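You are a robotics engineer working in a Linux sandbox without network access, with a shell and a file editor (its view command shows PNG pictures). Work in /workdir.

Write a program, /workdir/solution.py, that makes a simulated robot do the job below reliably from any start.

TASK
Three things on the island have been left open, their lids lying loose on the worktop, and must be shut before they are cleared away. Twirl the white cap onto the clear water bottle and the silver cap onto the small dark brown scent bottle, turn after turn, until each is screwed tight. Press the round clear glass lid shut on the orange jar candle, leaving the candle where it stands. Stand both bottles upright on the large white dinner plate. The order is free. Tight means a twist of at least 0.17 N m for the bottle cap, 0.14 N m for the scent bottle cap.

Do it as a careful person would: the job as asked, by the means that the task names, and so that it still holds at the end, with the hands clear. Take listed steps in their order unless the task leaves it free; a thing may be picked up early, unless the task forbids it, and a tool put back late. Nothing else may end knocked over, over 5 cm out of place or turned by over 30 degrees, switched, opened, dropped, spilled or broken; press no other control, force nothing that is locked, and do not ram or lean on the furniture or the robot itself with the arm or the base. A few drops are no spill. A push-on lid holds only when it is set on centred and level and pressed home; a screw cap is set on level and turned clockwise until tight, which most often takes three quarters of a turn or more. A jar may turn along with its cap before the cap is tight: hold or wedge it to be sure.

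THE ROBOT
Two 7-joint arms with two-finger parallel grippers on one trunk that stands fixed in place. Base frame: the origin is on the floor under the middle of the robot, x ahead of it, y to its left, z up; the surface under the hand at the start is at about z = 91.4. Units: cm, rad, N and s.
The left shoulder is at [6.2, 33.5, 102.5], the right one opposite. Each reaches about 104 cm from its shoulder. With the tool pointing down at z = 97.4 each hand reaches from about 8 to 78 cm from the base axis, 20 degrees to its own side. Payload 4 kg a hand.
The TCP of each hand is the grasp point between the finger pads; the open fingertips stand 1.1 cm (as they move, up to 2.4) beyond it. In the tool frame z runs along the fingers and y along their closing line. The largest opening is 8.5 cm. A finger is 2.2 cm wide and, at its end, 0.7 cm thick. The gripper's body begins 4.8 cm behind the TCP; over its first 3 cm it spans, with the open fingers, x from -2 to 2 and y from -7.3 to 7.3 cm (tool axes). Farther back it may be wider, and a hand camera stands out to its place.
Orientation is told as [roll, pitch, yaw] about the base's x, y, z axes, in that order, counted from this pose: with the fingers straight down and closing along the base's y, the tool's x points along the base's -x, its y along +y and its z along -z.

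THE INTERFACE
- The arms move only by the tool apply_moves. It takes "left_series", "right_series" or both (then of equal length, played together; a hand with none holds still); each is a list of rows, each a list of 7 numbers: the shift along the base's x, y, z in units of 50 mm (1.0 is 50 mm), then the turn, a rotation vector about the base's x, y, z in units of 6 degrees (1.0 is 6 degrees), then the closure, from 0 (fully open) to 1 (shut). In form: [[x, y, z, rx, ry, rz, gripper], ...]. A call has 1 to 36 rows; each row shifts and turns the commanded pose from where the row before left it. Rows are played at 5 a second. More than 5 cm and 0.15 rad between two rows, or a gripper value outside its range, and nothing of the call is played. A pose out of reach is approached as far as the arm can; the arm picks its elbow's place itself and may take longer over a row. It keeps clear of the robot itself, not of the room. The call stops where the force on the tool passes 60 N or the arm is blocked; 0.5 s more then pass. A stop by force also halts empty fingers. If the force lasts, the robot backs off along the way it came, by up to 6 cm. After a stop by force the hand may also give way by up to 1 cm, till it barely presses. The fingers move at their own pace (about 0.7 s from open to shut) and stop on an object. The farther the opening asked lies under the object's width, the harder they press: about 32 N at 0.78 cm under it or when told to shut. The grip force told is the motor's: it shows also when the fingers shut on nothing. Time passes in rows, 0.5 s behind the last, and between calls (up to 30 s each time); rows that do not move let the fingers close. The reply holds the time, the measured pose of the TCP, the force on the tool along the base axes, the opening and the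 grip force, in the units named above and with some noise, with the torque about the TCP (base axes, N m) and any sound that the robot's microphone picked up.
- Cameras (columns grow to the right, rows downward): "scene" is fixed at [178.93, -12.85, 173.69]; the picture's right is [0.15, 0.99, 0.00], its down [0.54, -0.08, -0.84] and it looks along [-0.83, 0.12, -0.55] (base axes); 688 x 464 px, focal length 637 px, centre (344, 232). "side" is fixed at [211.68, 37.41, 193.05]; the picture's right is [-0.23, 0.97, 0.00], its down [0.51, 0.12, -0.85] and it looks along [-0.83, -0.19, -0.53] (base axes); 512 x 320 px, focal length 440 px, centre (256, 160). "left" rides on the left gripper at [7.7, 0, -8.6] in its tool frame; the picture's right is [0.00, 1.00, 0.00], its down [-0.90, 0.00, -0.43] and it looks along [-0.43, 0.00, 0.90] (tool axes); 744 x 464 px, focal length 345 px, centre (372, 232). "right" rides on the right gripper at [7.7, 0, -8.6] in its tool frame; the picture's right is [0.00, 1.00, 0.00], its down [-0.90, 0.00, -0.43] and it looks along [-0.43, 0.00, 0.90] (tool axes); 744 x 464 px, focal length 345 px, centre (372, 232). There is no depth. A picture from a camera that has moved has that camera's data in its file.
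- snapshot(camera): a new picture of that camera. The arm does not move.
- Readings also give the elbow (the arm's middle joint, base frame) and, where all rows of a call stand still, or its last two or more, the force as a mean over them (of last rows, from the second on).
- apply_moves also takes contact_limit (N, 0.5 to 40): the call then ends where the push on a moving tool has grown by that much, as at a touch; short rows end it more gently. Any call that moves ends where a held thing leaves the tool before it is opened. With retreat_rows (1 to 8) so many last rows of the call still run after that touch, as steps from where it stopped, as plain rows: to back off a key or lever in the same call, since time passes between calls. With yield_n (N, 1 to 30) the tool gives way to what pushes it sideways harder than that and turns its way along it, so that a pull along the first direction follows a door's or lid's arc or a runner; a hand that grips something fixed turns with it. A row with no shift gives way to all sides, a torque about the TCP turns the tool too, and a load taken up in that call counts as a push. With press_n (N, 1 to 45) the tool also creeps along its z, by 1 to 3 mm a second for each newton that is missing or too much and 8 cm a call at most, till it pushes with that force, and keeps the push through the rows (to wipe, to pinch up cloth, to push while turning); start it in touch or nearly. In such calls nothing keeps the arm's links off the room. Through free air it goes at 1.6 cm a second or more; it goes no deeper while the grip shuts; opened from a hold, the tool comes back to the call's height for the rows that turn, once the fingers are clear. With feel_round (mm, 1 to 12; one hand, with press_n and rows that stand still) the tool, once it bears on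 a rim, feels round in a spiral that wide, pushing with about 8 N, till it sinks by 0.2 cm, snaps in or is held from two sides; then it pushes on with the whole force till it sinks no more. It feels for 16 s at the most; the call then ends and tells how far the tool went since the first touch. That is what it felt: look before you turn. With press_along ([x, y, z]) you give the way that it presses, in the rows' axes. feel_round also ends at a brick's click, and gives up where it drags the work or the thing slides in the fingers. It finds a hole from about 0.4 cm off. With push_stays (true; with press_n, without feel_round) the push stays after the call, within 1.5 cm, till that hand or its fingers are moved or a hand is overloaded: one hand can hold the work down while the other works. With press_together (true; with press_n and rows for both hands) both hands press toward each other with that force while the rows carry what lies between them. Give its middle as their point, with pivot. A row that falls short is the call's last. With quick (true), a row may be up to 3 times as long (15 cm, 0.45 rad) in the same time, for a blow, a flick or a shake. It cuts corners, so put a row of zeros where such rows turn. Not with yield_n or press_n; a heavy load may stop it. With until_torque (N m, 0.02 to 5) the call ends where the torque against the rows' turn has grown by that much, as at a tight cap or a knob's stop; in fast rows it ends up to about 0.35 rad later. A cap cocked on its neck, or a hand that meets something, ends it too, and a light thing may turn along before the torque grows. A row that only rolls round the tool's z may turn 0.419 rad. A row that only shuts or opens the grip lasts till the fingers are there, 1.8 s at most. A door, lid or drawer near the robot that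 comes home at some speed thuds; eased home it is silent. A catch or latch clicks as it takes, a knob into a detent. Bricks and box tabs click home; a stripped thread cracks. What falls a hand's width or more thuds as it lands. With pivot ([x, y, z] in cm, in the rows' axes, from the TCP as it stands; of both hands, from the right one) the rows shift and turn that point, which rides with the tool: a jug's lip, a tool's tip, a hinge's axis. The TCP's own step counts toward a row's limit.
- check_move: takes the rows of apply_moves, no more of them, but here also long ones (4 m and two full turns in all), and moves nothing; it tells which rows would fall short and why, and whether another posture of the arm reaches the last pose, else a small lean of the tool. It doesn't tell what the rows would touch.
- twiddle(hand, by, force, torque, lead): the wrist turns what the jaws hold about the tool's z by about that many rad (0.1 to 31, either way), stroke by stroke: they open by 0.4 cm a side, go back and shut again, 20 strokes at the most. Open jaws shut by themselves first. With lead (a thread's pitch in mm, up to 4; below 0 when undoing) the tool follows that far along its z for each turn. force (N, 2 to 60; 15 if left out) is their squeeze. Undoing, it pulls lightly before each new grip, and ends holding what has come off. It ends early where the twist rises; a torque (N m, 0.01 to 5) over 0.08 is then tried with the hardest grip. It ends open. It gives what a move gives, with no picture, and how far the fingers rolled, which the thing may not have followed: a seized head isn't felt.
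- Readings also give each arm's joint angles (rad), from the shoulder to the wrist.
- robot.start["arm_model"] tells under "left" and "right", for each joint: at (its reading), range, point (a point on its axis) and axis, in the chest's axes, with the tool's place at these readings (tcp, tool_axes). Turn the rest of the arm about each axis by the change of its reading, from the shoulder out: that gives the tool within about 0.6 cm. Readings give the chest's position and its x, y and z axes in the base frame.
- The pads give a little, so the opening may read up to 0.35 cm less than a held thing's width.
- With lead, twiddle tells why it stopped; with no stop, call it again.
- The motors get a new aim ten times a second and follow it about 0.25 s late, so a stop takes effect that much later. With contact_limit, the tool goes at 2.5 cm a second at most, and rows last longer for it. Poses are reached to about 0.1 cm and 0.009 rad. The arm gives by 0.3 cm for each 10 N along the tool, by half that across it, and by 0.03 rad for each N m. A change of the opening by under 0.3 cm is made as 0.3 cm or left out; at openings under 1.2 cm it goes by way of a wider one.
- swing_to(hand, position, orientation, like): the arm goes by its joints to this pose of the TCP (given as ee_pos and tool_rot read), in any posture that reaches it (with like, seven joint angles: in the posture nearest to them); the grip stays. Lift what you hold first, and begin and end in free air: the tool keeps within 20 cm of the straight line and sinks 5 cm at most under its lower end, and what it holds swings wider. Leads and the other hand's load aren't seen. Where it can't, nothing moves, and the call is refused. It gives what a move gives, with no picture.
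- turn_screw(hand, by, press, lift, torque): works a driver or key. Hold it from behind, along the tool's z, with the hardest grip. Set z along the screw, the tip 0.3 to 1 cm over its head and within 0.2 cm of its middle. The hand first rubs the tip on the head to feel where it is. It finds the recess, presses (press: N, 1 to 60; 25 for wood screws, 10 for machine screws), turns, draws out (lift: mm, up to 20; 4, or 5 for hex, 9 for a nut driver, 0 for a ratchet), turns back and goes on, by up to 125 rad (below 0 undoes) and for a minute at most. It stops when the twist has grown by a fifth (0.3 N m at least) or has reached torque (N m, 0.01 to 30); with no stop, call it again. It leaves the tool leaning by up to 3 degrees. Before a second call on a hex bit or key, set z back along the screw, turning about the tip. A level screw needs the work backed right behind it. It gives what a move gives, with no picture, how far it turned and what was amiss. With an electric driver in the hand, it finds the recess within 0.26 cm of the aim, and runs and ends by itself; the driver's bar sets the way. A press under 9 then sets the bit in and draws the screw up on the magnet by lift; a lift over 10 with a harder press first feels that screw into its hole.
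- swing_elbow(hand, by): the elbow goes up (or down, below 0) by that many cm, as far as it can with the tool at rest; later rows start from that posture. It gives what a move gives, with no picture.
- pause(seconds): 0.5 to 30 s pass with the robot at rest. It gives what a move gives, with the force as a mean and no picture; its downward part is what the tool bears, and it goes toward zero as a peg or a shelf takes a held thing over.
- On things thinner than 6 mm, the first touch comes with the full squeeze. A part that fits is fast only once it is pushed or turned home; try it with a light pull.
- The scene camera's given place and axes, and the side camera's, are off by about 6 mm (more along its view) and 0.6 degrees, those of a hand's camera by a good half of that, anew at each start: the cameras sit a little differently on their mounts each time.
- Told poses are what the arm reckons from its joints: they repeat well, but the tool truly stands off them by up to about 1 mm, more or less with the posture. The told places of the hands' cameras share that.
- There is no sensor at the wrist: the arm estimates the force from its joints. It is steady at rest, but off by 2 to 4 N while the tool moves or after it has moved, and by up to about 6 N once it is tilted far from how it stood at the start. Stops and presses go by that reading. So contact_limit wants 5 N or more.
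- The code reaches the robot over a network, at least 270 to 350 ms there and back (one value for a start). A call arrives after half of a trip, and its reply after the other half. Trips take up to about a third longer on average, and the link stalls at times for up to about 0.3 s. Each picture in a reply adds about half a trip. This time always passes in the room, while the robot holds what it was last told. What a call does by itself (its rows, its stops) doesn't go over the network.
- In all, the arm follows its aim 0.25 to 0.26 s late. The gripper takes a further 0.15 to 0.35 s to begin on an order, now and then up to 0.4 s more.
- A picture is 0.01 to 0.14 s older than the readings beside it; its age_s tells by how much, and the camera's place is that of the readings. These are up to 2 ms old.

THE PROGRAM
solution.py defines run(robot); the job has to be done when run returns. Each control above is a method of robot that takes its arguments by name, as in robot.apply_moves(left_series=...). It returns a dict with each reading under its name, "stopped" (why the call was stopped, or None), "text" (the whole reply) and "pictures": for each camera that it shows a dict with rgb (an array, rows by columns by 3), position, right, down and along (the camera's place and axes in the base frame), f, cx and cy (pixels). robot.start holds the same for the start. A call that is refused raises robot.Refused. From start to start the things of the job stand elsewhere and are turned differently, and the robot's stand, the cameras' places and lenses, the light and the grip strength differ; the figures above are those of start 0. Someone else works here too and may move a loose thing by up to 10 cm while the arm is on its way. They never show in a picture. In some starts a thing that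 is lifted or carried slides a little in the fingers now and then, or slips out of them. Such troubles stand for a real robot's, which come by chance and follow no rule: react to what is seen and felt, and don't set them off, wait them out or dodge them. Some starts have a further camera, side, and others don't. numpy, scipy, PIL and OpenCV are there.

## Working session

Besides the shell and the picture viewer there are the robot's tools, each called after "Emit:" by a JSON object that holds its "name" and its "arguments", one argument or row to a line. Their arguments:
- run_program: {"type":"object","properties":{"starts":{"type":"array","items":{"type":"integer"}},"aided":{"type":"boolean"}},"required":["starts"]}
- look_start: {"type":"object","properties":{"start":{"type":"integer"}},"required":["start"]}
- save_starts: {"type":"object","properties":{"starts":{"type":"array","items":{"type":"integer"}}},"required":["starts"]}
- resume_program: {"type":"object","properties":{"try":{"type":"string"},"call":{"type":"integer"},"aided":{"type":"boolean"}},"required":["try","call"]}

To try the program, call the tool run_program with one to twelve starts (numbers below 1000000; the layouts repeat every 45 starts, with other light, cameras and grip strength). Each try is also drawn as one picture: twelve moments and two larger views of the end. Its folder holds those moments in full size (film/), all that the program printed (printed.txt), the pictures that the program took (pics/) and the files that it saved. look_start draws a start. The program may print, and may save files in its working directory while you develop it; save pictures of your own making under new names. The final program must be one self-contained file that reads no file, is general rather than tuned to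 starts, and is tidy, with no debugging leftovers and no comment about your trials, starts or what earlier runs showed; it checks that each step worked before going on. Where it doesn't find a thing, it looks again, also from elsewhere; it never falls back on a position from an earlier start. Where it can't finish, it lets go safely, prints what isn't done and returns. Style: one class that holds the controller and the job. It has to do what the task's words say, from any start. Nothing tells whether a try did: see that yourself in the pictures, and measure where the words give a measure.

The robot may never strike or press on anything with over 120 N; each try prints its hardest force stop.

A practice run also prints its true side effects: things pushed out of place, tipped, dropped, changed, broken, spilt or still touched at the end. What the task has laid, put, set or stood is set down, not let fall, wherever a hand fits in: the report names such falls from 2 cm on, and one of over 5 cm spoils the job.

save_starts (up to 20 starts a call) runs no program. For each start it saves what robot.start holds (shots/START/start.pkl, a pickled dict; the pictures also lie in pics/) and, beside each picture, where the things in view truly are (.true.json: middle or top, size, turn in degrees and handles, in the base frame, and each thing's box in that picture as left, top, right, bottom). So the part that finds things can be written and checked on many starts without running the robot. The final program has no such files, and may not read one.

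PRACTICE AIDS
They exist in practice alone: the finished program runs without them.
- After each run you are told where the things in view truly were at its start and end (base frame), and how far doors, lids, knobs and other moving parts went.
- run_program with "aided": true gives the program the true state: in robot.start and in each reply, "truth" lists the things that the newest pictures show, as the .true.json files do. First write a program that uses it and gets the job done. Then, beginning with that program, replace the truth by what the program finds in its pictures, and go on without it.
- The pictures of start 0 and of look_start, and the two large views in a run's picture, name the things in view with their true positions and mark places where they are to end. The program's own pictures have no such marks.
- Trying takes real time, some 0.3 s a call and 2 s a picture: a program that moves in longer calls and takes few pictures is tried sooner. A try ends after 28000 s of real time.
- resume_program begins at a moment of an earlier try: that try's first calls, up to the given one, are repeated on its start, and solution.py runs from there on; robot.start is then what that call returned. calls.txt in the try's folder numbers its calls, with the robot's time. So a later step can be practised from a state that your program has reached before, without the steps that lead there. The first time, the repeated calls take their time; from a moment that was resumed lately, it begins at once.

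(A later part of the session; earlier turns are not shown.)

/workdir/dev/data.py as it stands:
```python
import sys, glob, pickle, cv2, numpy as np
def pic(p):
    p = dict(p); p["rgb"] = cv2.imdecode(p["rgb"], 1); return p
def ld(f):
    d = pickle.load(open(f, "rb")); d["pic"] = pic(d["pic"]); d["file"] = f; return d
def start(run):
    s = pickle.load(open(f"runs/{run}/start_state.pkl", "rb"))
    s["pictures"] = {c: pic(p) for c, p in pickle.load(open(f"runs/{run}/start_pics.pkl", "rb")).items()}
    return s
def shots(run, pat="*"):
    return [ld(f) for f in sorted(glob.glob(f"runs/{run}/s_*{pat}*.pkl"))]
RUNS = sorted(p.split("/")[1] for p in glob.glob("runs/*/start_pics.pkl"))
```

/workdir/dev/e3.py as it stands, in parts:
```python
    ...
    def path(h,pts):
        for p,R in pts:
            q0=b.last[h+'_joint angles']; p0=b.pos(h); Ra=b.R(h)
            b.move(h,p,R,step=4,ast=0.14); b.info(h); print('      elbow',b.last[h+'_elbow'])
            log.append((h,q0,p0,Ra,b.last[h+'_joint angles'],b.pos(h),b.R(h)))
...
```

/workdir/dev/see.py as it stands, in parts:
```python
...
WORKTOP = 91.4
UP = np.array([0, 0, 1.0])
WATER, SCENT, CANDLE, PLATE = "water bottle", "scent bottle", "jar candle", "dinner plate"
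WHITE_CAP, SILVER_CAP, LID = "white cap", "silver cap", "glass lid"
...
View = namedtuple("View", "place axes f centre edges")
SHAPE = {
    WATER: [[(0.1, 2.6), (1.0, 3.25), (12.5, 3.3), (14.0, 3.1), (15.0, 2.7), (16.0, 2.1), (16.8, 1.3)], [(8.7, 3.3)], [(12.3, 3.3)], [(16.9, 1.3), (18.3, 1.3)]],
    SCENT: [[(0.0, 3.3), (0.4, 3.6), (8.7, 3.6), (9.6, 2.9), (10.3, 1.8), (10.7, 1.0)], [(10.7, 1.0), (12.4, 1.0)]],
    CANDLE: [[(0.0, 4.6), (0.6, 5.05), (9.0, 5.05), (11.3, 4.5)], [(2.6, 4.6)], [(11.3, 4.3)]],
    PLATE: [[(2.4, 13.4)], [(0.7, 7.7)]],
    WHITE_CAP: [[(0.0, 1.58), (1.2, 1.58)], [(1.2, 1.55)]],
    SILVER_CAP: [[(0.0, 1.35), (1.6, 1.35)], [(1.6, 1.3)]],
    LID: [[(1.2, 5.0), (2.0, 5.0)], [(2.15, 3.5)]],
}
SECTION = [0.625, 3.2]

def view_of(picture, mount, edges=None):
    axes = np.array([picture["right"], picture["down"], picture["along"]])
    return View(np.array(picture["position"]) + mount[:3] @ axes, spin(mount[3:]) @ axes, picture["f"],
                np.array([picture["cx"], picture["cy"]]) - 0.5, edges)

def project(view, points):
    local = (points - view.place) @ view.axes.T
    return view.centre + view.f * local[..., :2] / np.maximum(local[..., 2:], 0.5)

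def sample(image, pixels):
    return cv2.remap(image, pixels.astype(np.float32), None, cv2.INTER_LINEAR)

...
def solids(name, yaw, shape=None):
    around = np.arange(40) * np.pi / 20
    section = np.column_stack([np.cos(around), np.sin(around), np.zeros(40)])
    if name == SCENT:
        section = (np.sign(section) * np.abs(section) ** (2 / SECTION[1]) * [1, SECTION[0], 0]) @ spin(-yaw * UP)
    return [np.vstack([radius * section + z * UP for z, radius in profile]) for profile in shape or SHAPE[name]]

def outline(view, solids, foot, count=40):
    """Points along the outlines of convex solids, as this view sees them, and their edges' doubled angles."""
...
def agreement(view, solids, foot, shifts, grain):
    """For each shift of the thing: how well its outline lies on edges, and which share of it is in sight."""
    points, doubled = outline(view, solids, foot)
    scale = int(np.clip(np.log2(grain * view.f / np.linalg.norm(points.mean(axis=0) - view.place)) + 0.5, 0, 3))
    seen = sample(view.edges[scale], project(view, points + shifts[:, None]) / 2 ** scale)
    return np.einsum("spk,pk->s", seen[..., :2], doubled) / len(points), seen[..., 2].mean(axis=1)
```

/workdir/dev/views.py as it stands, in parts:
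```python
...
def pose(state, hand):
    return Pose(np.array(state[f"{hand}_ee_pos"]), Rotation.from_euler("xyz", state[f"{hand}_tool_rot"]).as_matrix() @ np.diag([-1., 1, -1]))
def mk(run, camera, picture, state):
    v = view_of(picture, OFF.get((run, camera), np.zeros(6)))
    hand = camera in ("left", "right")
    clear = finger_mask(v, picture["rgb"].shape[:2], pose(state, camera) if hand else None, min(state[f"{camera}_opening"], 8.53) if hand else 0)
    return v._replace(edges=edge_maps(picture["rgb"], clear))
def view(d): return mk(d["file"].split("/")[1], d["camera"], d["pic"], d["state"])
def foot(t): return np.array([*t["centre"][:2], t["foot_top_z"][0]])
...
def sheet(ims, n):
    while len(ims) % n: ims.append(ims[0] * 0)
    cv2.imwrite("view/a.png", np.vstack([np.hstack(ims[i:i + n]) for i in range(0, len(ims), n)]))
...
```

View /workdir/view/a.png

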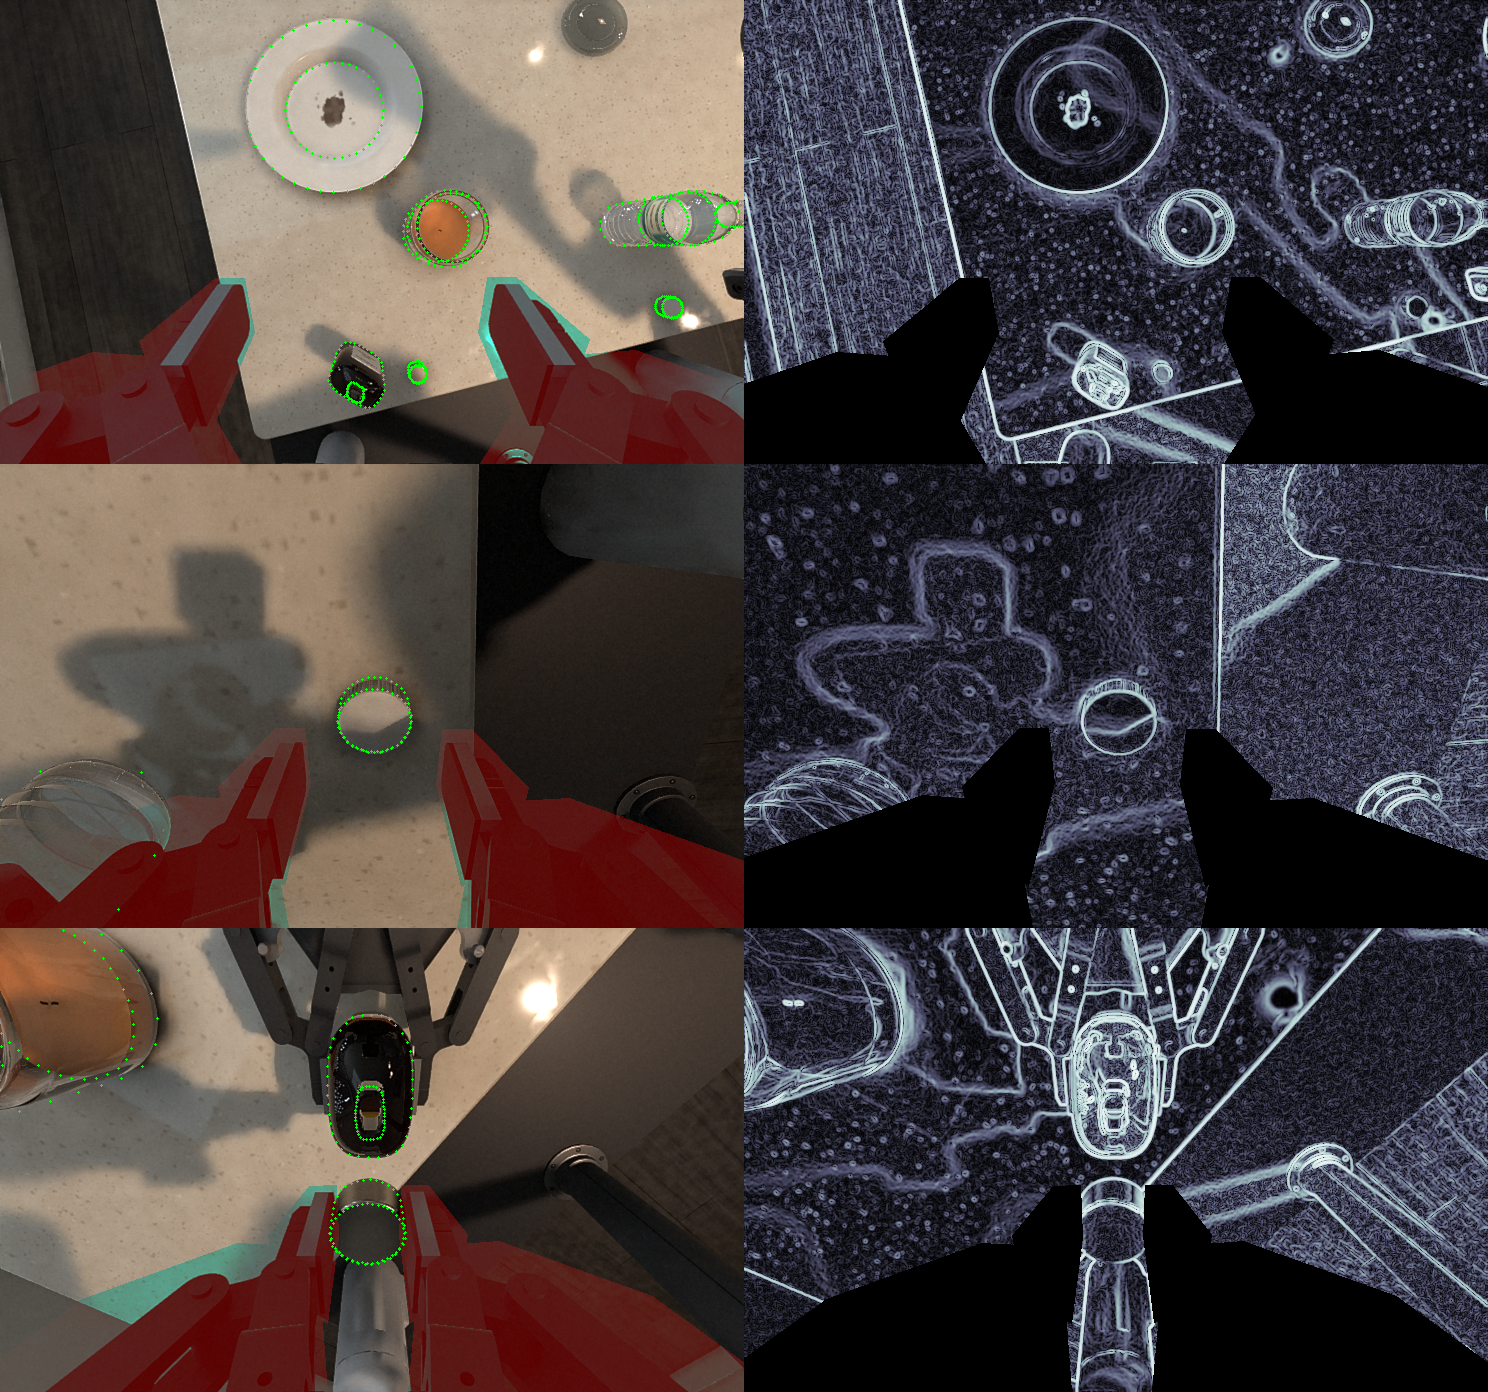

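```bash
cd /workdir; cat > dev/rings.py <<'EOF'
import sys; sys.path.insert(0, "dev")
from views import *
spec = {WATER: (4.0, 19.5, 0.05, 0.1), CANDLE: (5.6, 12.5, 0.05, 0.1), PLATE: (14.5, 3.5, 0.05, 0.1), LID: (5.6, 3.0, 0.03, 0.05), WHITE_CAP: (2.0, 2.0, 0.02, 0.04), SILVER_CAP: (2.0, 2.0, 0.02, 0.04)}
acc = {n: [0, 1e-6] for n in spec}
a = np.arange(24) * np.pi / 12 + 0.1
for run in RUNS:
    for d in shots(run):
        if d["camera"] not in ("left", "right") or not any(k in d["tag"] for k in ("survey", "confirm", "watch")) or d["held"][d["camera"]]: continue
        v = view(d)
        for n, (rm, zm, dr, dz) in spec.items():
            t = d["truth"].get(n)
            if not t or t["foot_top_z"][0] > 91.6 or (n == WATER and n in d["shut"]) or (n == CANDLE and LID in d["place"] and d["place"][LID][2] > 95): continue
            f = foot(t); f[2] = WORKTOP
            if not 12 < np.linalg.norm(f - v.place) < 75: continue
            Z, R = np.mgrid[zm:-0.5:-dz, 0.3:rm:dr]
            P = f + R[..., None, None] * np.column_stack([np.cos(a), np.sin(a), 0 * a]) + Z[..., None, None] * UP
            uv = project(v, P); T = project(v, P + 0.01 * np.column_stack([-np.sin(a), np.cos(a), 0 * a])) - uv
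            ang = 2 * np.arctan2(T[..., 0], -T[..., 1])
            e = sample(v.edges[0], uv.reshape(len(Z), -1, 2)).reshape(*ang.shape, 3)
            acc[n][0] += (e[..., 0] * np.cos(ang) + e[..., 1] * np.sin(ang)).sum(axis=2); acc[n][1] += e[..., 2].sum(axis=2)
from scipy.ndimage import maximum_filter
for n, (rm, zm, dr, dz) in spec.items():
    m = acc[n][0] / acc[n][1]; Z, R = np.mgrid[zm:-0.5:-dz, 0.3:rm:dr]
    pk = np.argwhere(m == maximum_filter(m, 5)); pk = sorted(pk, key=lambda p: -m[tuple(p)])[:12]
    print(n, [(round(Z[tuple(p)], 2).item(), round(R[tuple(p)], 2).item(), round(m[tuple(p)], 2).item()) for p in pk])
EOF
time python dev/rings.py
```

```text
water bottle [(9.1, 3.2, 0.35), (12.4, 3.3, 0.34), (1.7, 3.3, 0.25), (2.2, 3.25, 0.24), (18.3, 1.3, 0.24), (8.1, 2.75, 0.24), (14.1, 2.95, 0.24), (11.3, 2.85, 0.21), (0.9, 3.2, 0.2), (10.9, 3.45, 0.19), (3.3, 2.85, 0.19), (6.9, 3.05, 0.19)]
jar candle [(11.3, 4.45, 0.65), (10.7, 4.1, 0.57), (9.4, 4.8, 0.47), (3.0, 4.65, 0.44), (2.2, 5.05, 0.34), (1.1, 5.05, 0.32), (7.1, 4.1, 0.23), (3.9, 5.05, 0.22), (6.4, 4.05, 0.22), (6.5, 5.0, 0.22), (5.8, 4.1, 0.22), (4.9, 3.65, 0.2)]
dinner plate [(2.6, 13.45, 0.59), (0.7, 7.65, 0.3), (0.7, 1.9, 0.25), (2.0, 9.35, 0.21), (-0.2, 8.4, 0.18), (2.3, 7.0, 0.16), (2.4, 7.35, 0.15), (2.3, 7.75, 0.14), (2.6, 7.95, 0.14), (2.9, 8.2, 0.13), (-0.4, 12.15, 0.13), (3.4, 7.95, 0.12)]
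glass lid [(2.0, 5.04, 0.48), (1.6, 5.07, 0.46), (1.9, 2.94, 0.27), (2.35, 4.35, 0.25), (0.6, 4.23, 0.21), (1.9, 4.11, 0.21), (1.05, 4.05, 0.2), (1.8, 4.29, 0.2), (-0.45, 4.35, 0.2), (3.0, 2.82, 0.17), (1.25, 2.94, 0.17), (2.85, 3.3, 0.14)]
white cap [(1.24, 1.54, 0.49), (0.2, 1.7, 0.31), (0.36, 0.72, 0.06), (-0.24, 0.38, 0.04), (-0.28, 0.56, 0.03), (1.44, 0.54, 0.01), (1.16, 0.44, 0.01), (1.12, 0.5, 0.01), (1.16, 0.3, 0.01), (1.24, 0.36, 0.01), (0.72, 0.3, 0.01), (1.8, 0.3, 0.01)]
silver cap [(1.76, 1.24, 0.4), (1.6, 1.34, 0.39), (0.96, 1.62, 0.27), (0.64, 1.62, 0.27), (0.6, 1.88, 0.25), (0.44, 0.46, 0.05), (-0.4, 0.54, 0.04), (1.8, 0.4, 0.01), (1.44, 0.3, 0.0)]
real	0m17.988s
user	0m18.124s
sys	0m0.606s
```

```bash
cd /workdir; python - <<'EOF'
s=open("dev/see.py").read()
a=s.index("SHAPE = {"); b=s.index("SECTION =")
s=s[:a]+'''SHAPE = {
    WATER: [[(0.1, 2.6), (1.0, 3.25), (12.5, 3.3), (14.0, 3.05), (15.0, 2.7), (16.0, 2.1), (16.8, 1.3)], [(8.8, 3.25)], [(12.35, 3.3)], [(18.3, 1.3)]],
    SCENT: [[(0.0, 3.3), (0.4, 3.6), (8.7, 3.6), (9.6, 2.9), (10.3, 1.8), (10.7, 1.0)], [(10.7, 1.0), (12.4, 1.0)]],
    CANDLE: [[(0.0, 4.6), (0.6, 5.05), (9.0, 5.05), (11.3, 4.5)], [(2.9, 4.65)], [(11.3, 4.45)]],
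    PLATE: [[(2.55, 13.45)], [(0.7, 7.65)]],
    WHITE_CAP: [[(0.0, 1.58), (1.2, 1.58)], [(1.24, 1.54)]],
    SILVER_CAP: [[(0.0, 1.35), (1.6, 1.35)], [(1.6, 1.33)]],
    LID: [[(1.3, 5.05), (2.0, 5.04)], [(1.9, 2.94)]],
}
'''+s[b:]
s+='''

def lattice(reach, step):
    line = np.arange(-reach, reach + step / 2, step)
    return np.array([(x, y, 0.0) for x in line for y in line])

def best_shift(name, views, foot, yaws, shifts, grain):
    best = -1, foot, 0.0
    for yaw in yaws:
        parts = solids(name, yaw)
        fit, seen = np.sum([agreement(view, parts, foot, shifts, grain) for view in views], axis=0)
        score = fit / (seen + 0.3 + 0.1 * len(views))
        if score.max() > best[0]:
            best = score.max(), foot + shifts[score.argmax()], yaw
    return best

def refine(name, views, foot, yaw):
    for step, turn in ((0.2, 0.09), (0.06, 0.03)):
        score, foot, yaw = best_shift(name, views, foot, yaw + turn * np.arange(-2, 3) if name == SCENT else [yaw], lattice(4 * step, step), step / 2)
    return score, foot, yaw

def search(name, views, cells):
    yaws = np.arange(10) * np.pi / 10 if name == SCENT else [0.0]
    shifts = lattice(4.0, 0.5 if name != SCENT else 0.8)
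    rough = sorted((best_shift(name, views, cell, yaws, shifts, 0.25 if name != SCENT else 0.35) for cell in cells), key=lambda f: -f[0])
    return sorted((refine(name, views, *f[1:]) for f in rough[:6]), key=lambda f: -f[0])
'''
open("dev/see.py","w").write(s)
EOF
cat > dev/glob0.py <<'EOF'
import sys, time; sys.path.insert(0, "dev")
from views import *
for run in RUNS:
    s = start(run); ds = [d for d in shots(run, "survey")[:4]]
    views = [mk(run, h, s["pictures"][h], s) for h in ("left", "right")] + [view(d) for d in ds]
    truth = {}
    for d in ds: truth.update(d["truth"])
    cells = [np.array([x, y, WORKTOP]) for x in range(20, 112, 8) for y in range(-48, 50, 8)]
    print(run)
    for name in SHAPE:
        t = time.time(); r = search(name, views, cells); f = foot(truth[name])
        ok = [x for x in r if np.hypot(*(x[1] - f)[:2]) < 1.5]; bad = [x for x in r if np.hypot(*(x[1] - f)[:2]) >= 1.5]
        near = lambda p: min(((round(np.hypot(*(p - foot(q))[:2]), 1).item(), n) for n, q in truth.items()))
        print("  %-13s" % name, "true %.2f err %s %s" % (ok[0][0], (ok[0][1] - f)[:2].round(2), round((np.degrees(ok[0][2]) - truth[name]["yaw"] + 90) % 180 - 90) if name == SCENT else "") if ok else "MISSED",
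              "| false", [(round(b[0].item(), 2), near(b[1])) for b in bad[:2]], "%.1fs" % (time.time() - t))
EOF
OMP_NUM_THREADS=1 python dev/glob0.py
```

```text
012_start1
  water bottle  true 0.29 err [ 0.04 -0.14]  | false [(0.15, (0.6, 'jar candle')), (0.13, (0.5, 'scent bottle'))] 2.1s
  scent bottle  true 0.39 err [0.02 0.16] 0 | false [(0.18, (11.5, 'scent bottle')), (0.18, (11.5, 'scent bottle'))] 5.7s
  jar candle    true 0.42 err [0.02 0.02]  | false [(0.18, (0.1, 'glass lid')), (0.16, (2.0, 'jar candle'))] 1.6s
  dinner plate  true 0.40 err [0. 0.]  | false [(0.1, (5.7, 'dinner plate')), (0.1, (6.3, 'dinner plate'))] 1.1s
  white cap     true 0.44 err [0.02 0.06]  | false [(0.28, (0.3, 'dinner plate')), (0.28, (0.3, 'silver cap'))] 1.1s
  silver cap    true 0.36 err [-0.06  0.16]  | false [(0.29, (0.1, 'white cap')), (0.28, (1.5, 'dinner plate'))] 1.1s
  glass lid     true 0.34 err [0.   0.06]  | false [(0.17, (0.1, 'jar candle')), (0.15, (2.4, 'scent bottle'))] 1.1s
012_start20
  water bottle  true 0.26 err [-0.04 -0.22]  | false [(0.14, (2.1, 'jar candle')), (0.13, (0.8, 'scent bottle'))] 2.1s
  scent bottle  true 0.46 err [ 0.04 -0.14] -1 | false [(0.15, (27.1, 'glass lid')), (0.15, (3.2, 'jar candle'))] 5.5s
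  jar candle    true 0.41 err [ 0.16 -0.26]  | false [(0.18, (0.4, 'glass lid')), (0.18, (0.6, 'glass lid'))] 1.7s
  dinner plate  true 0.44 err [-0.1  -0.26]  | false [(0.14, (5.4, 'dinner plate')), (0.12, (5.3, 'dinner plate'))] 1.2s
  white cap     true 0.51 err [ 0.   -0.16]  | false [(0.3, (0.2, 'silver cap')), (0.3, (0.2, 'silver cap'))] 1.1s
  silver cap    true 0.36 err [ 0.   -0.24]  | false [(0.33, (0.1, 'white cap')), (0.22, (1.6, 'dinner plate'))] 1.1s
  glass lid     true 0.38 err [ 0.12 -0.26]  | false [(0.16, (2.2, 'jar candle')), (0.16, (2.2, 'jar candle'))] 1.1s
012_start22
  water bottle  true 0.26 err [-0.02  0.12]  | false [(0.19, (1.6, 'jar candle')), (0.19, (1.6, 'jar candle'))] 2.2s
  scent bottle  true 0.41 err [0.04 0.04] -1 | false [(0.2, (2.2, 'jar candle')), (0.16, (17.6, 'white cap'))] 5.8s
  jar candle    true 0.38 err [0.14 0.06]  | false [(0.14, (0.6, 'glass lid')), (0.13, (2.5, 'scent bottle'))] 1.7s
  dinner plate  true 0.41 err [ 0.06 -0.06]  | false [(0.11, (1.9, 'jar candle')), (0.09, (5.5, 'dinner plate'))] 1.2s
  white cap     true 0.44 err [0.04 0.12]  | false [(0.26, (1.0, 'dinner plate')), (0.24, (0.1, 'silver cap'))] 1.1s
  silver cap    true 0.27 err [ 0.02 -0.06]  | false [(0.31, (0.1, 'white cap')), (0.31, (0.1, 'white cap'))] 1.1s
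  glass lid     true 0.36 err [0.06 0.  ]  | false [(0.19, (0.1, 'jar candle')), (0.19, (0.1, 'jar candle'))] 1.1s
012_start41
  water bottle  true 0.32 err [0. 0.]  | false [(0.15, (1.3, 'jar candle')), (0.15, (1.2, 'jar candle'))] 2.3s
  scent bottle  true 0.44 err [ 0.04 -0.04] 0 | false [(0.15, (2.5, 'jar candle')), (0.15, (2.5, 'jar candle'))] 5.8s
  jar candle    true 0.45 err [ 0.06 -0.16]  | false [(0.15, (0.3, 'glass lid')), (0.13, (1.9, 'scent bottle'))] 1.7s
  dinner plate  true 0.45 err [ 0.06 -0.1 ]  | false [(0.09, (6.6, 'dinner plate')), (0.08, (5.3, 'scent bottle'))] 1.2s
  white cap     true 0.34 err [-0.1  0. ]  | false [(0.31, (0.1, 'silver cap')), (0.27, (0.9, 'dinner plate'))] 1.1s
  silver cap    true 0.40 err [ 0.1  -0.06]  | false [(0.23, (1.0, 'dinner plate')), (0.23, (1.0, 'dinner plate'))] 1.1s
  glass lid     true 0.35 err [ 0.   -0.14]  | false [(0.18, (0.2, 'jar candle')), (0.15, (1.5, 'scent bottle'))] 1.1s
012_start6
  water bottle  true 0.33 err [ 0.06 -0.04]  | false [(0.16, (1.4, 'jar candle')), (0.15, (0.9, 'jar candle'))] 2.2s
  scent bottle  true 0.45 err [0.12 0.04] 0 | false [(0.14, (2.4, 'glass lid')), (0.11, (34.8, 'glass lid'))] 5.7s
  jar candle    true 0.43 err [ 0.08 -0.1 ]  | false [(0.16, (0.6, 'glass lid')), (0.16, (0.6, 'glass lid'))] 1.7s
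  dinner plate  true 0.43 err [ 0.  -0.1]  | false [(0.15, (6.0, 'dinner plate')), (0.13, (6.4, 'dinner plate'))] 1.1s
  white cap     true 0.43 err [0.   0.06]  | false [(0.29, (0.4, 'silver cap')), (0.26, (1.3, 'dinner plate'))] 1.1s
  silver cap    true 0.38 err [0.1 0. ]  | false [(0.29, (0.2, 'white cap')), (0.26, (1.4, 'dinner plate'))] 1.1s
  glass lid     true 0.32 err [0.06 0.  ]  | false [(0.17, (0.3, 'jar candle')), (0.16, (0.3, 'jar candle'))] 1.1s
012_start9
  water bottle  true 0.24 err [ 0.   -0.06]  | false [(0.13, (0.2, 'jar candle')), (0.13, (0.6, 'scent bottle'))] 2.2s
  scent bottle  true 0.43 err [-0.04  0.16] 1 | false [(0.15, (23.5, 'water bottle')), (0.15, (0.8, 'water bottle'))] 5.6s
  jar candle    true 0.44 err [0.  0.1]  | false [(0.16, (0.1, 'glass lid')), (0.16, (0.1, 'glass lid'))] 1.7s
  dinner plate  true 0.47 err [0.   0.08]  | false [(0.12, (6.5, 'dinner plate')), (0.11, (5.8, 'dinner plate'))] 1.2s
  white cap     true 0.43 err [-0.04  0.2 ]  | false [(0.31, (0.2, 'silver cap')), (0.31, (0.2, 'silver cap'))] 1.1s
  silver cap    true 0.42 err [-0.1   0.06]  | false [(0.28, (0.4, 'white cap')), (0.28, (0.4, 'white cap'))] 1.1s
  glass lid     true 0.36 err [-0.06  0.12]  | false [(0.21, (0.1, 'jar candle')), (0.11, (0.4, 'water bottle'))] 1.1s
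```

```bash
cd /workdir; cat > dev/loc0.py <<'EOF'
import sys, time; sys.path.insert(0, "dev")
from views import *
import see
if len(sys.argv) > 1: exec(open(sys.argv[1]).read())
rng = np.random.default_rng(0)
rows = {}
for run in RUNS:
    for d in shots(run):
        tag = d["tag"]
        if tag.startswith("confirm"): name = tag[8:]; kind = "c"
        elif tag.startswith("note") and tag[5:] in (WATER, SCENT) and d["held"][d["camera"]] and "cap" in d["held"][d["camera"]][0]: name = tag[5:]; kind = "neck"
        else: continue
        if name not in d["truth"]: print("no truth", d["file"]); continue
        t = d["truth"][name]; f = foot(t); f[2] = WORKTOP; yaw = np.radians(t["yaw"]); v = view(d); P = pose(d["state"], d["camera"])
        if kind == "c": kind = "side" if P.R[2, 2] > -0.3 else "top" if P.R[2, 2] < -0.9 else "obl"
        def local(at):
            s = best_shift(name, [v], at, [yaw], lattice(1.6, 0.4), 0.2)
            return refine(name, [v], *s[1:])
        s, g, y = local(f + [*rng.uniform(-0.5, 0.5, 2), 0])
        wrong = []
        for k in range(8):
            a = rng.uniform(0, 7); at = f + rng.uniform(4, 9) * np.array([np.cos(a), np.sin(a), 0]); wrong.append(local(at)[0])
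        h = np.cross(UP, P.R[:, 1]) if abs(P.R[2, 1]) < 0.5 else P.R[:, 2] * [1, 1, 0]; h /= np.linalg.norm(h)
        rows.setdefault((name, kind), []).append((s, max(wrong), (g - f) @ h, (g - f) @ np.cross(UP, h), np.degrees(y - yaw), d["file"][5:24]))
for key, r in sorted(rows.items()):
    a = np.array([x[:5] for x in r])
    print("%-14s %-5s n=%2d score min %.2f mean %.2f | wrong max %.2f | along %.2f+-%.2f (max %.2f) across %.2f+-%.2f (max %.2f) yaw %.0f" % (*key, len(r), a[:, 0].min(), a[:, 0].mean(), a[:, 1].max(),
          a[:, 2].mean(), a[:, 2].std(), abs(a[:, 2]).max(), a[:, 3].mean(), a[:, 3].std(), abs(a[:, 3]).max(), abs(a[:, 4]).max()), r[a[:, 0].argmin()][5])
EOF
cat > dev/var1.py <<'EOF'
def edge_maps(rgb, clear):
    maps, image = [], np.log(cv2.GaussianBlur(rgb.astype(np.float32), None, 0.7) + 12)
    for _ in range(4):
        gx, gy = (cv2.Scharr(image, -1, *order) for order in ((1, 0), (0, 1)))
        xx, yy, xy = (gx * gx).sum(axis=2), (gy * gy).sum(axis=2), (gx * gy).sum(axis=2)
        size = np.sqrt(xx + yy) + 1e-6
        weight = clear / (size * (cv2.dilate(size, np.ones((3, 3))) + 2.0 * np.median(size)))
        maps.append(np.dstack([(xx - yy) * weight, 2 * xy * weight, clear]))
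        image, clear = cv2.pyrDown(image), clear[::2, ::2]
    return maps
import views; views.edge_maps = edge_maps
EOF
export OMP_NUM_THREADS=1; (python dev/loc0.py > /tmp/a.txt &  python dev/loc0.py dev/var1.py > /tmp/b.txt; wait); cat /tmp/a.txt; echo; cat /tmp/b.txt
```

```text
glass lid      obl   n=10 score min 0.34 mean 0.37 | wrong max 0.16 | along 0.01+-0.10 (max 0.18) across 0.04+-0.07 (max 0.22) yaw 0 012_start9/s_155_ri
jar candle     obl   n= 5 score min 0.46 mean 0.48 | wrong max 0.24 | along 0.07+-0.10 (max 0.16) across 0.03+-0.12 (max 0.17) yaw 0 012_start22/s_128_r
jar candle     side  n= 5 score min 0.30 mean 0.34 | wrong max 0.19 | along 0.12+-0.06 (max 0.21) across 0.08+-0.09 (max 0.18) yaw 0 012_start9/s_170_ri
scent bottle   neck  n= 5 score min 0.34 mean 0.39 | wrong max 0.21 | along 0.03+-0.14 (max 0.28) across 0.08+-0.11 (max 0.22) yaw 3 012_start22/s_100_l
scent bottle   side  n= 8 score min 0.33 mean 0.38 | wrong max 0.30 | along 0.29+-0.34 (max 1.10) across -0.01+-0.08 (max 0.12) yaw 7 012_start6/s_112_le
scent bottle   top   n= 4 score min 0.41 mean 0.44 | wrong max 0.15 | along -0.03+-0.10 (max 0.14) across -0.05+-0.15 (max 0.24) yaw 3 012_start1/s_094_le
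silver cap     top   n= 5 score min 0.37 mean 0.43 | wrong max 0.19 | along 0.04+-0.08 (max 0.14) across 0.03+-0.14 (max 0.19) yaw 0 012_start22/s_096_l
water bottle   neck  n= 7 score min 0.21 mean 0.24 | wrong max 0.14 | along -0.03+-0.10 (max 0.22) across 0.02+-0.13 (max 0.21) yaw 0 012_start20/s_050_r
water bottle   side  n= 7 score min 0.21 mean 0.25 | wrong max 0.12 | along 0.07+-0.12 (max 0.24) across 0.01+-0.13 (max 0.21) yaw 0 012_start22/s_017_l
water bottle   top   n= 2 score min 0.25 mean 0.31 | wrong max 0.10 | along -0.11+-0.03 (max 0.14) across -0.07+-0.01 (max 0.09) yaw 0 012_start9/s_017_ri
white cap      top   n= 6 score min 0.34 mean 0.45 | wrong max 0.19 | along -0.01+-0.08 (max 0.16) across -0.05+-0.09 (max 0.16) yaw 0 012_start9/s_045_ri

glass lid      obl   n=10 score min 0.30 mean 0.34 | wrong max 0.15 | along 0.02+-0.11 (max 0.21) across 0.04+-0.07 (max 0.22) yaw 0 012_start6/s_141_ri
jar candle     obl   n= 5 score min 0.37 mean 0.39 | wrong max 0.19 | along 0.05+-0.08 (max 0.16) across -0.02+-0.11 (max 0.17) yaw 0 012_start22/s_128_r
jar candle     side  n= 5 score min 0.26 mean 0.30 | wrong max 0.16 | along 0.10+-0.07 (max 0.21) across 0.06+-0.07 (max 0.11) yaw 0 012_start9/s_170_ri
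scent bottle   neck  n= 5 score min 0.29 mean 0.31 | wrong max 0.16 | along -0.11+-0.14 (max 0.32) across 0.10+-0.08 (max 0.22) yaw 7 012_start6/s_092_le
scent bottle   side  n= 8 score min 0.28 mean 0.32 | wrong max 0.23 | along 0.53+-0.38 (max 1.23) across 0.02+-0.12 (max 0.24) yaw 9 012_start6/s_112_le
scent bottle   top   n= 4 score min 0.31 mean 0.34 | wrong max 0.15 | along -0.11+-0.16 (max 0.30) across -0.05+-0.15 (max 0.24) yaw 5 012_start9/s_093_ri
silver cap     top   n= 5 score min 0.31 mean 0.36 | wrong max 0.19 | along 0.04+-0.08 (max 0.14) across 0.02+-0.14 (max 0.19) yaw 0 012_start22/s_096_l
water bottle   neck  n= 7 score min 0.19 mean 0.20 | wrong max 0.11 | along -0.02+-0.11 (max 0.22) across 0.00+-0.11 (max 0.18) yaw 0 012_start6/s_032_ri
water bottle   side  n= 7 score min 0.19 mean 0.22 | wrong max 0.11 | along 0.06+-0.15 (max 0.24) across 0.01+-0.15 (max 0.21) yaw 0 012_start22/s_017_l
water bottle   top   n= 2 score min 0.24 mean 0.28 | wrong max 0.10 | along -0.11+-0.03 (max 0.14) across -0.07+-0.01 (max 0.09) yaw 0 012_start9/s_017_ri
white cap      top   n= 6 score min 0.32 mean 0.40 | wrong max 0.18 | along 0.00+-0.07 (max 0.15) across -0.06+-0.09 (max 0.18) yaw 0 012_start9/s_045_ri
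```

```bash
cd /workdir; cat > dev/tune.py <<'EOF'
import sys, time; sys.path.insert(0, "dev")
from views import *
import see
name = sys.argv[1]
data = []
for run in RUNS:
    for d in shots(run):
        if d["camera"] not in ("left", "right") or name not in d["truth"] or name in d["shut"]: continue
        t = d["truth"][name]; f = foot(t)
        if f[2] > 91.6 or (d["held"][d["camera"]] and d["held"][d["camera"]][0] == name): continue
        if name == CANDLE and d["place"][LID][2] > 95 if LID in d["place"] else False: continue
        f[2] = WORKTOP
        c = view_of(d["pic"], np.zeros(6))
        if not 10 < np.linalg.norm(f - c.place) < 50: continue
        v = view(d); v = v._replace(edges=[e.astype(np.float32) for e in v.edges[:2]] + [None, None])
        yaw = np.radians(t["yaw"])
        fit, seen = agreement(v, solids(name, yaw), f, np.zeros((1, 3)), 0.01)
        if seen[0] > 0.8 and fit[0] > 0.08: data.append((v, f, yaw))
data = data[::max(len(data) // 60, 1)]
print(len(data))
sh = lattice(0.1, 0.1)
def value(): return np.mean([agreement(v, solids(name, yaw), f, sh, 0.03)[0].max() for v, f, yaw in data])
SHAPE[name] = [[list(p) for p in s] for s in SHAPE[name]]
slots = [(p, k) for s in SHAPE[name] for p in s for k in (0, 1)] + ([(SECTION, 0), (SECTION, 1)] if name == SCENT else [])
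best = value(); print(best)
for step in (0.2, 0.1, 0.05, 0.05):
    for p, k in slots:
        st = step * (0.1 if p is SECTION and k == 0 else 2 if p is SECTION or k == 0 else 1)
        for sgn in (1, -1):
            for _ in range(3):
                p[k] += sgn * st; val = value()
                if val > best + 3e-4: best = val
                else: p[k] -= sgn * st; break
    print(name, round(best, 3), [[tuple(round(x, 2) for x in p) for p in s] for s in SHAPE[name]], np.round(SECTION, 3))
EOF
export OMP_NUM_THREADS=1; (python dev/tune.py "scent bottle"; python dev/tune.py "white cap";  python dev/tune.py "silver cap"; python dev/tune.py "glass lid") > /tmp/a.txt & (python dev/tune.py "water bottle"; python dev/tune.py "jar candle") > /tmp/b.txt; wait; cat /tmp/a.txt /tmp/b.txt
```

```text
54
0.42697755426260503
scent bottle 0.447 [[(0.0, 3.3), (0.8, 3.6), (8.7, 3.4), (10.0, 2.9), (10.7, 1.8), (10.7, 1.0)], [(10.7, 1.0), (12.4, 1.0)]] [0.625 3.2  ]
scent bottle 0.463 [[(0.0, 3.3), (0.8, 3.6), (8.7, 3.5), (10.0, 2.9), (10.7, 2.0), (10.7, 1.0)], [(10.7, 1.0), (12.6, 0.9)]] [0.625 3.2  ]
scent bottle 0.466 [[(0.0, 3.3), (0.8, 3.55), (8.7, 3.5), (10.0, 2.9), (10.7, 2.0), (10.7, 1.0)], [(10.7, 1.0), (12.6, 0.9)]] [0.625 3.2  ]
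scent bottle 0.467 [[(0.0, 3.3), (0.6, 3.55), (8.7, 3.5), (10.0, 2.95), (10.7, 2.0), (10.7, 1.0)], [(10.7, 1.0), (12.6, 0.9)]] [0.62 3.3 ]
27
0.5389380285332724
white cap 0.576 [[(0.0, 0.98), (1.2, 1.58)], [(1.24, 1.54)]] [0.625 3.2  ]
white cap 0.595 [[(0.6, 0.68), (1.2, 1.58)], [(1.24, 1.54)]] [0.625 3.2  ]
white cap 0.603 [[(0.8, 0.68), (1.2, 1.53)], [(1.24, 1.54)]] [0.625 3.2  ]
white cap 0.603 [[(0.8, 0.68), (1.2, 1.53)], [(1.24, 1.54)]] [0.625 3.2  ]
34
0.560609910305435
silver cap 0.561 [[(0.0, 1.35), (1.6, 1.35)], [(1.6, 1.33)]] [0.625 3.2  ]
silver cap 0.561 [[(0.0, 1.35), (1.6, 1.35)], [(1.6, 1.33)]] [0.625 3.2  ]
silver cap 0.564 [[(0.0, 1.3), (1.5, 1.35)], [(1.6, 1.28)]] [0.625 3.2  ]
silver cap 0.576 [[(-0.1, 1.3), (1.5, 1.35)], [(1.7, 1.23)]] [0.625 3.2  ]
27
0.4336042696917665
glass lid 0.434 [[(1.3, 5.05), (2.0, 5.04)], [(1.9, 2.94)]] [0.625 3.2  ]
glass lid 0.434 [[(1.3, 5.05), (2.0, 5.04)], [(1.9, 2.94)]] [0.625 3.2  ]
glass lid 0.44 [[(1.3, 5.0), (2.1, 5.04)], [(1.9, 2.94)]] [0.625 3.2  ]
glass lid 0.44 [[(1.3, 5.0), (2.1, 5.04)], [(1.9, 2.94)]] [0.625 3.2  ]
38
0.2834477018238541
water bottle 0.296 [[(0.1, 2.6), (1.4, 3.25), (12.5, 3.1), (13.2, 3.05), (14.2, 2.7), (16.0, 2.1), (16.8, 1.3)], [(8.8, 3.25)], [(12.75, 3.1)], [(18.3, 1.3)]] [0.625 3.2  ]
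water bottle 0.308 [[(0.1, 2.6), (1.4, 3.25), (12.5, 3.2), (13.4, 3.05), (14.2, 2.7), (16.0, 2.0), (16.8, 1.3)], [(9.0, 3.25)], [(12.75, 3.2)], [(18.3, 1.3)]] [0.625 3.2  ]
water bottle 0.311 [[(0.1, 2.6), (1.4, 3.25), (12.6, 3.15), (13.4, 3.05), (14.2, 2.7), (16.0, 2.0), (16.8, 1.3)], [(9.0, 3.2)], [(12.85, 3.2)], [(18.3, 1.3)]] [0.625 3.2  ]
water bottle 0.312 [[(0.1, 2.6), (1.4, 3.25), (12.7, 3.15), (13.4, 3.05), (14.2, 2.7), (16.0, 2.0), (16.8, 1.3)], [(9.0, 3.2)], [(12.95, 3.2)], [(18.3, 1.3)]] [0.625 3.2  ]
14
0.47542717523200145
jar candle 0.499 [[(-0.4, 4.4), (0.2, 5.05), (9.0, 4.65), (11.3, 4.5)], [(2.9, 4.65)], [(11.3, 4.45)]] [0.625 3.2  ]
jar candle 0.504 [[(-0.4, 4.5), (0.2, 5.05), (9.0, 4.65), (11.3, 4.5)], [(2.9, 4.65)], [(11.5, 4.55)]] [0.625 3.2  ]
jar candle 0.523 [[(-0.4, 4.55), (0.2, 5.0), (9.0, 4.65), (11.5, 4.5)], [(3.2, 4.65)], [(11.4, 4.55)]] [0.625 3.2  ]
jar candle 0.527 [[(-0.3, 4.55), (0.5, 5.0), (9.0, 4.65), (11.5, 4.5)], [(3.1, 4.65)], [(11.4, 4.55)]] [0.625 3.2  ]
```

```bash
cd /workdir; cat > dev/t2.py <<'EOF'
import sys; sys.path.insert(0, "dev")
from views import *
SHAPE[SCENT] = [[(0.0, 3.1), (0.7, 3.55), (8.7, 3.55), (9.8, 2.95), (10.6, 1.8), (10.7, 1.0)], [(10.7, 0.98), (12.4, 0.98)]]
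SECTION[:] = 0.62, 3.3
ims = []
for run in RUNS:
    for d in shots(run, "confirm-scent"):
        v = view(d); t = d["truth"][SCENT]; f = foot(t); f[2] = WORKTOP
        im = cv2.resize(cv2.convertScaleAbs(np.ascontiguousarray(d["pic"]["rgb"][:, :, ::-1]), alpha=1.6), None, fx=2, fy=2, interpolation=cv2.INTER_CUBIC)
        for p in project(v, outline(v, solids(SCENT, np.radians(t["yaw"])), f)[0]): cv2.circle(im, tuple(np.round(2 * p + 0.5).astype(int)), 1, (0, 255, 0), -1)
        ims.append(im[100:760, 594:894])
sheet(ims, 6)
EOF
python dev/t2.py
```

```text
(no output)
```

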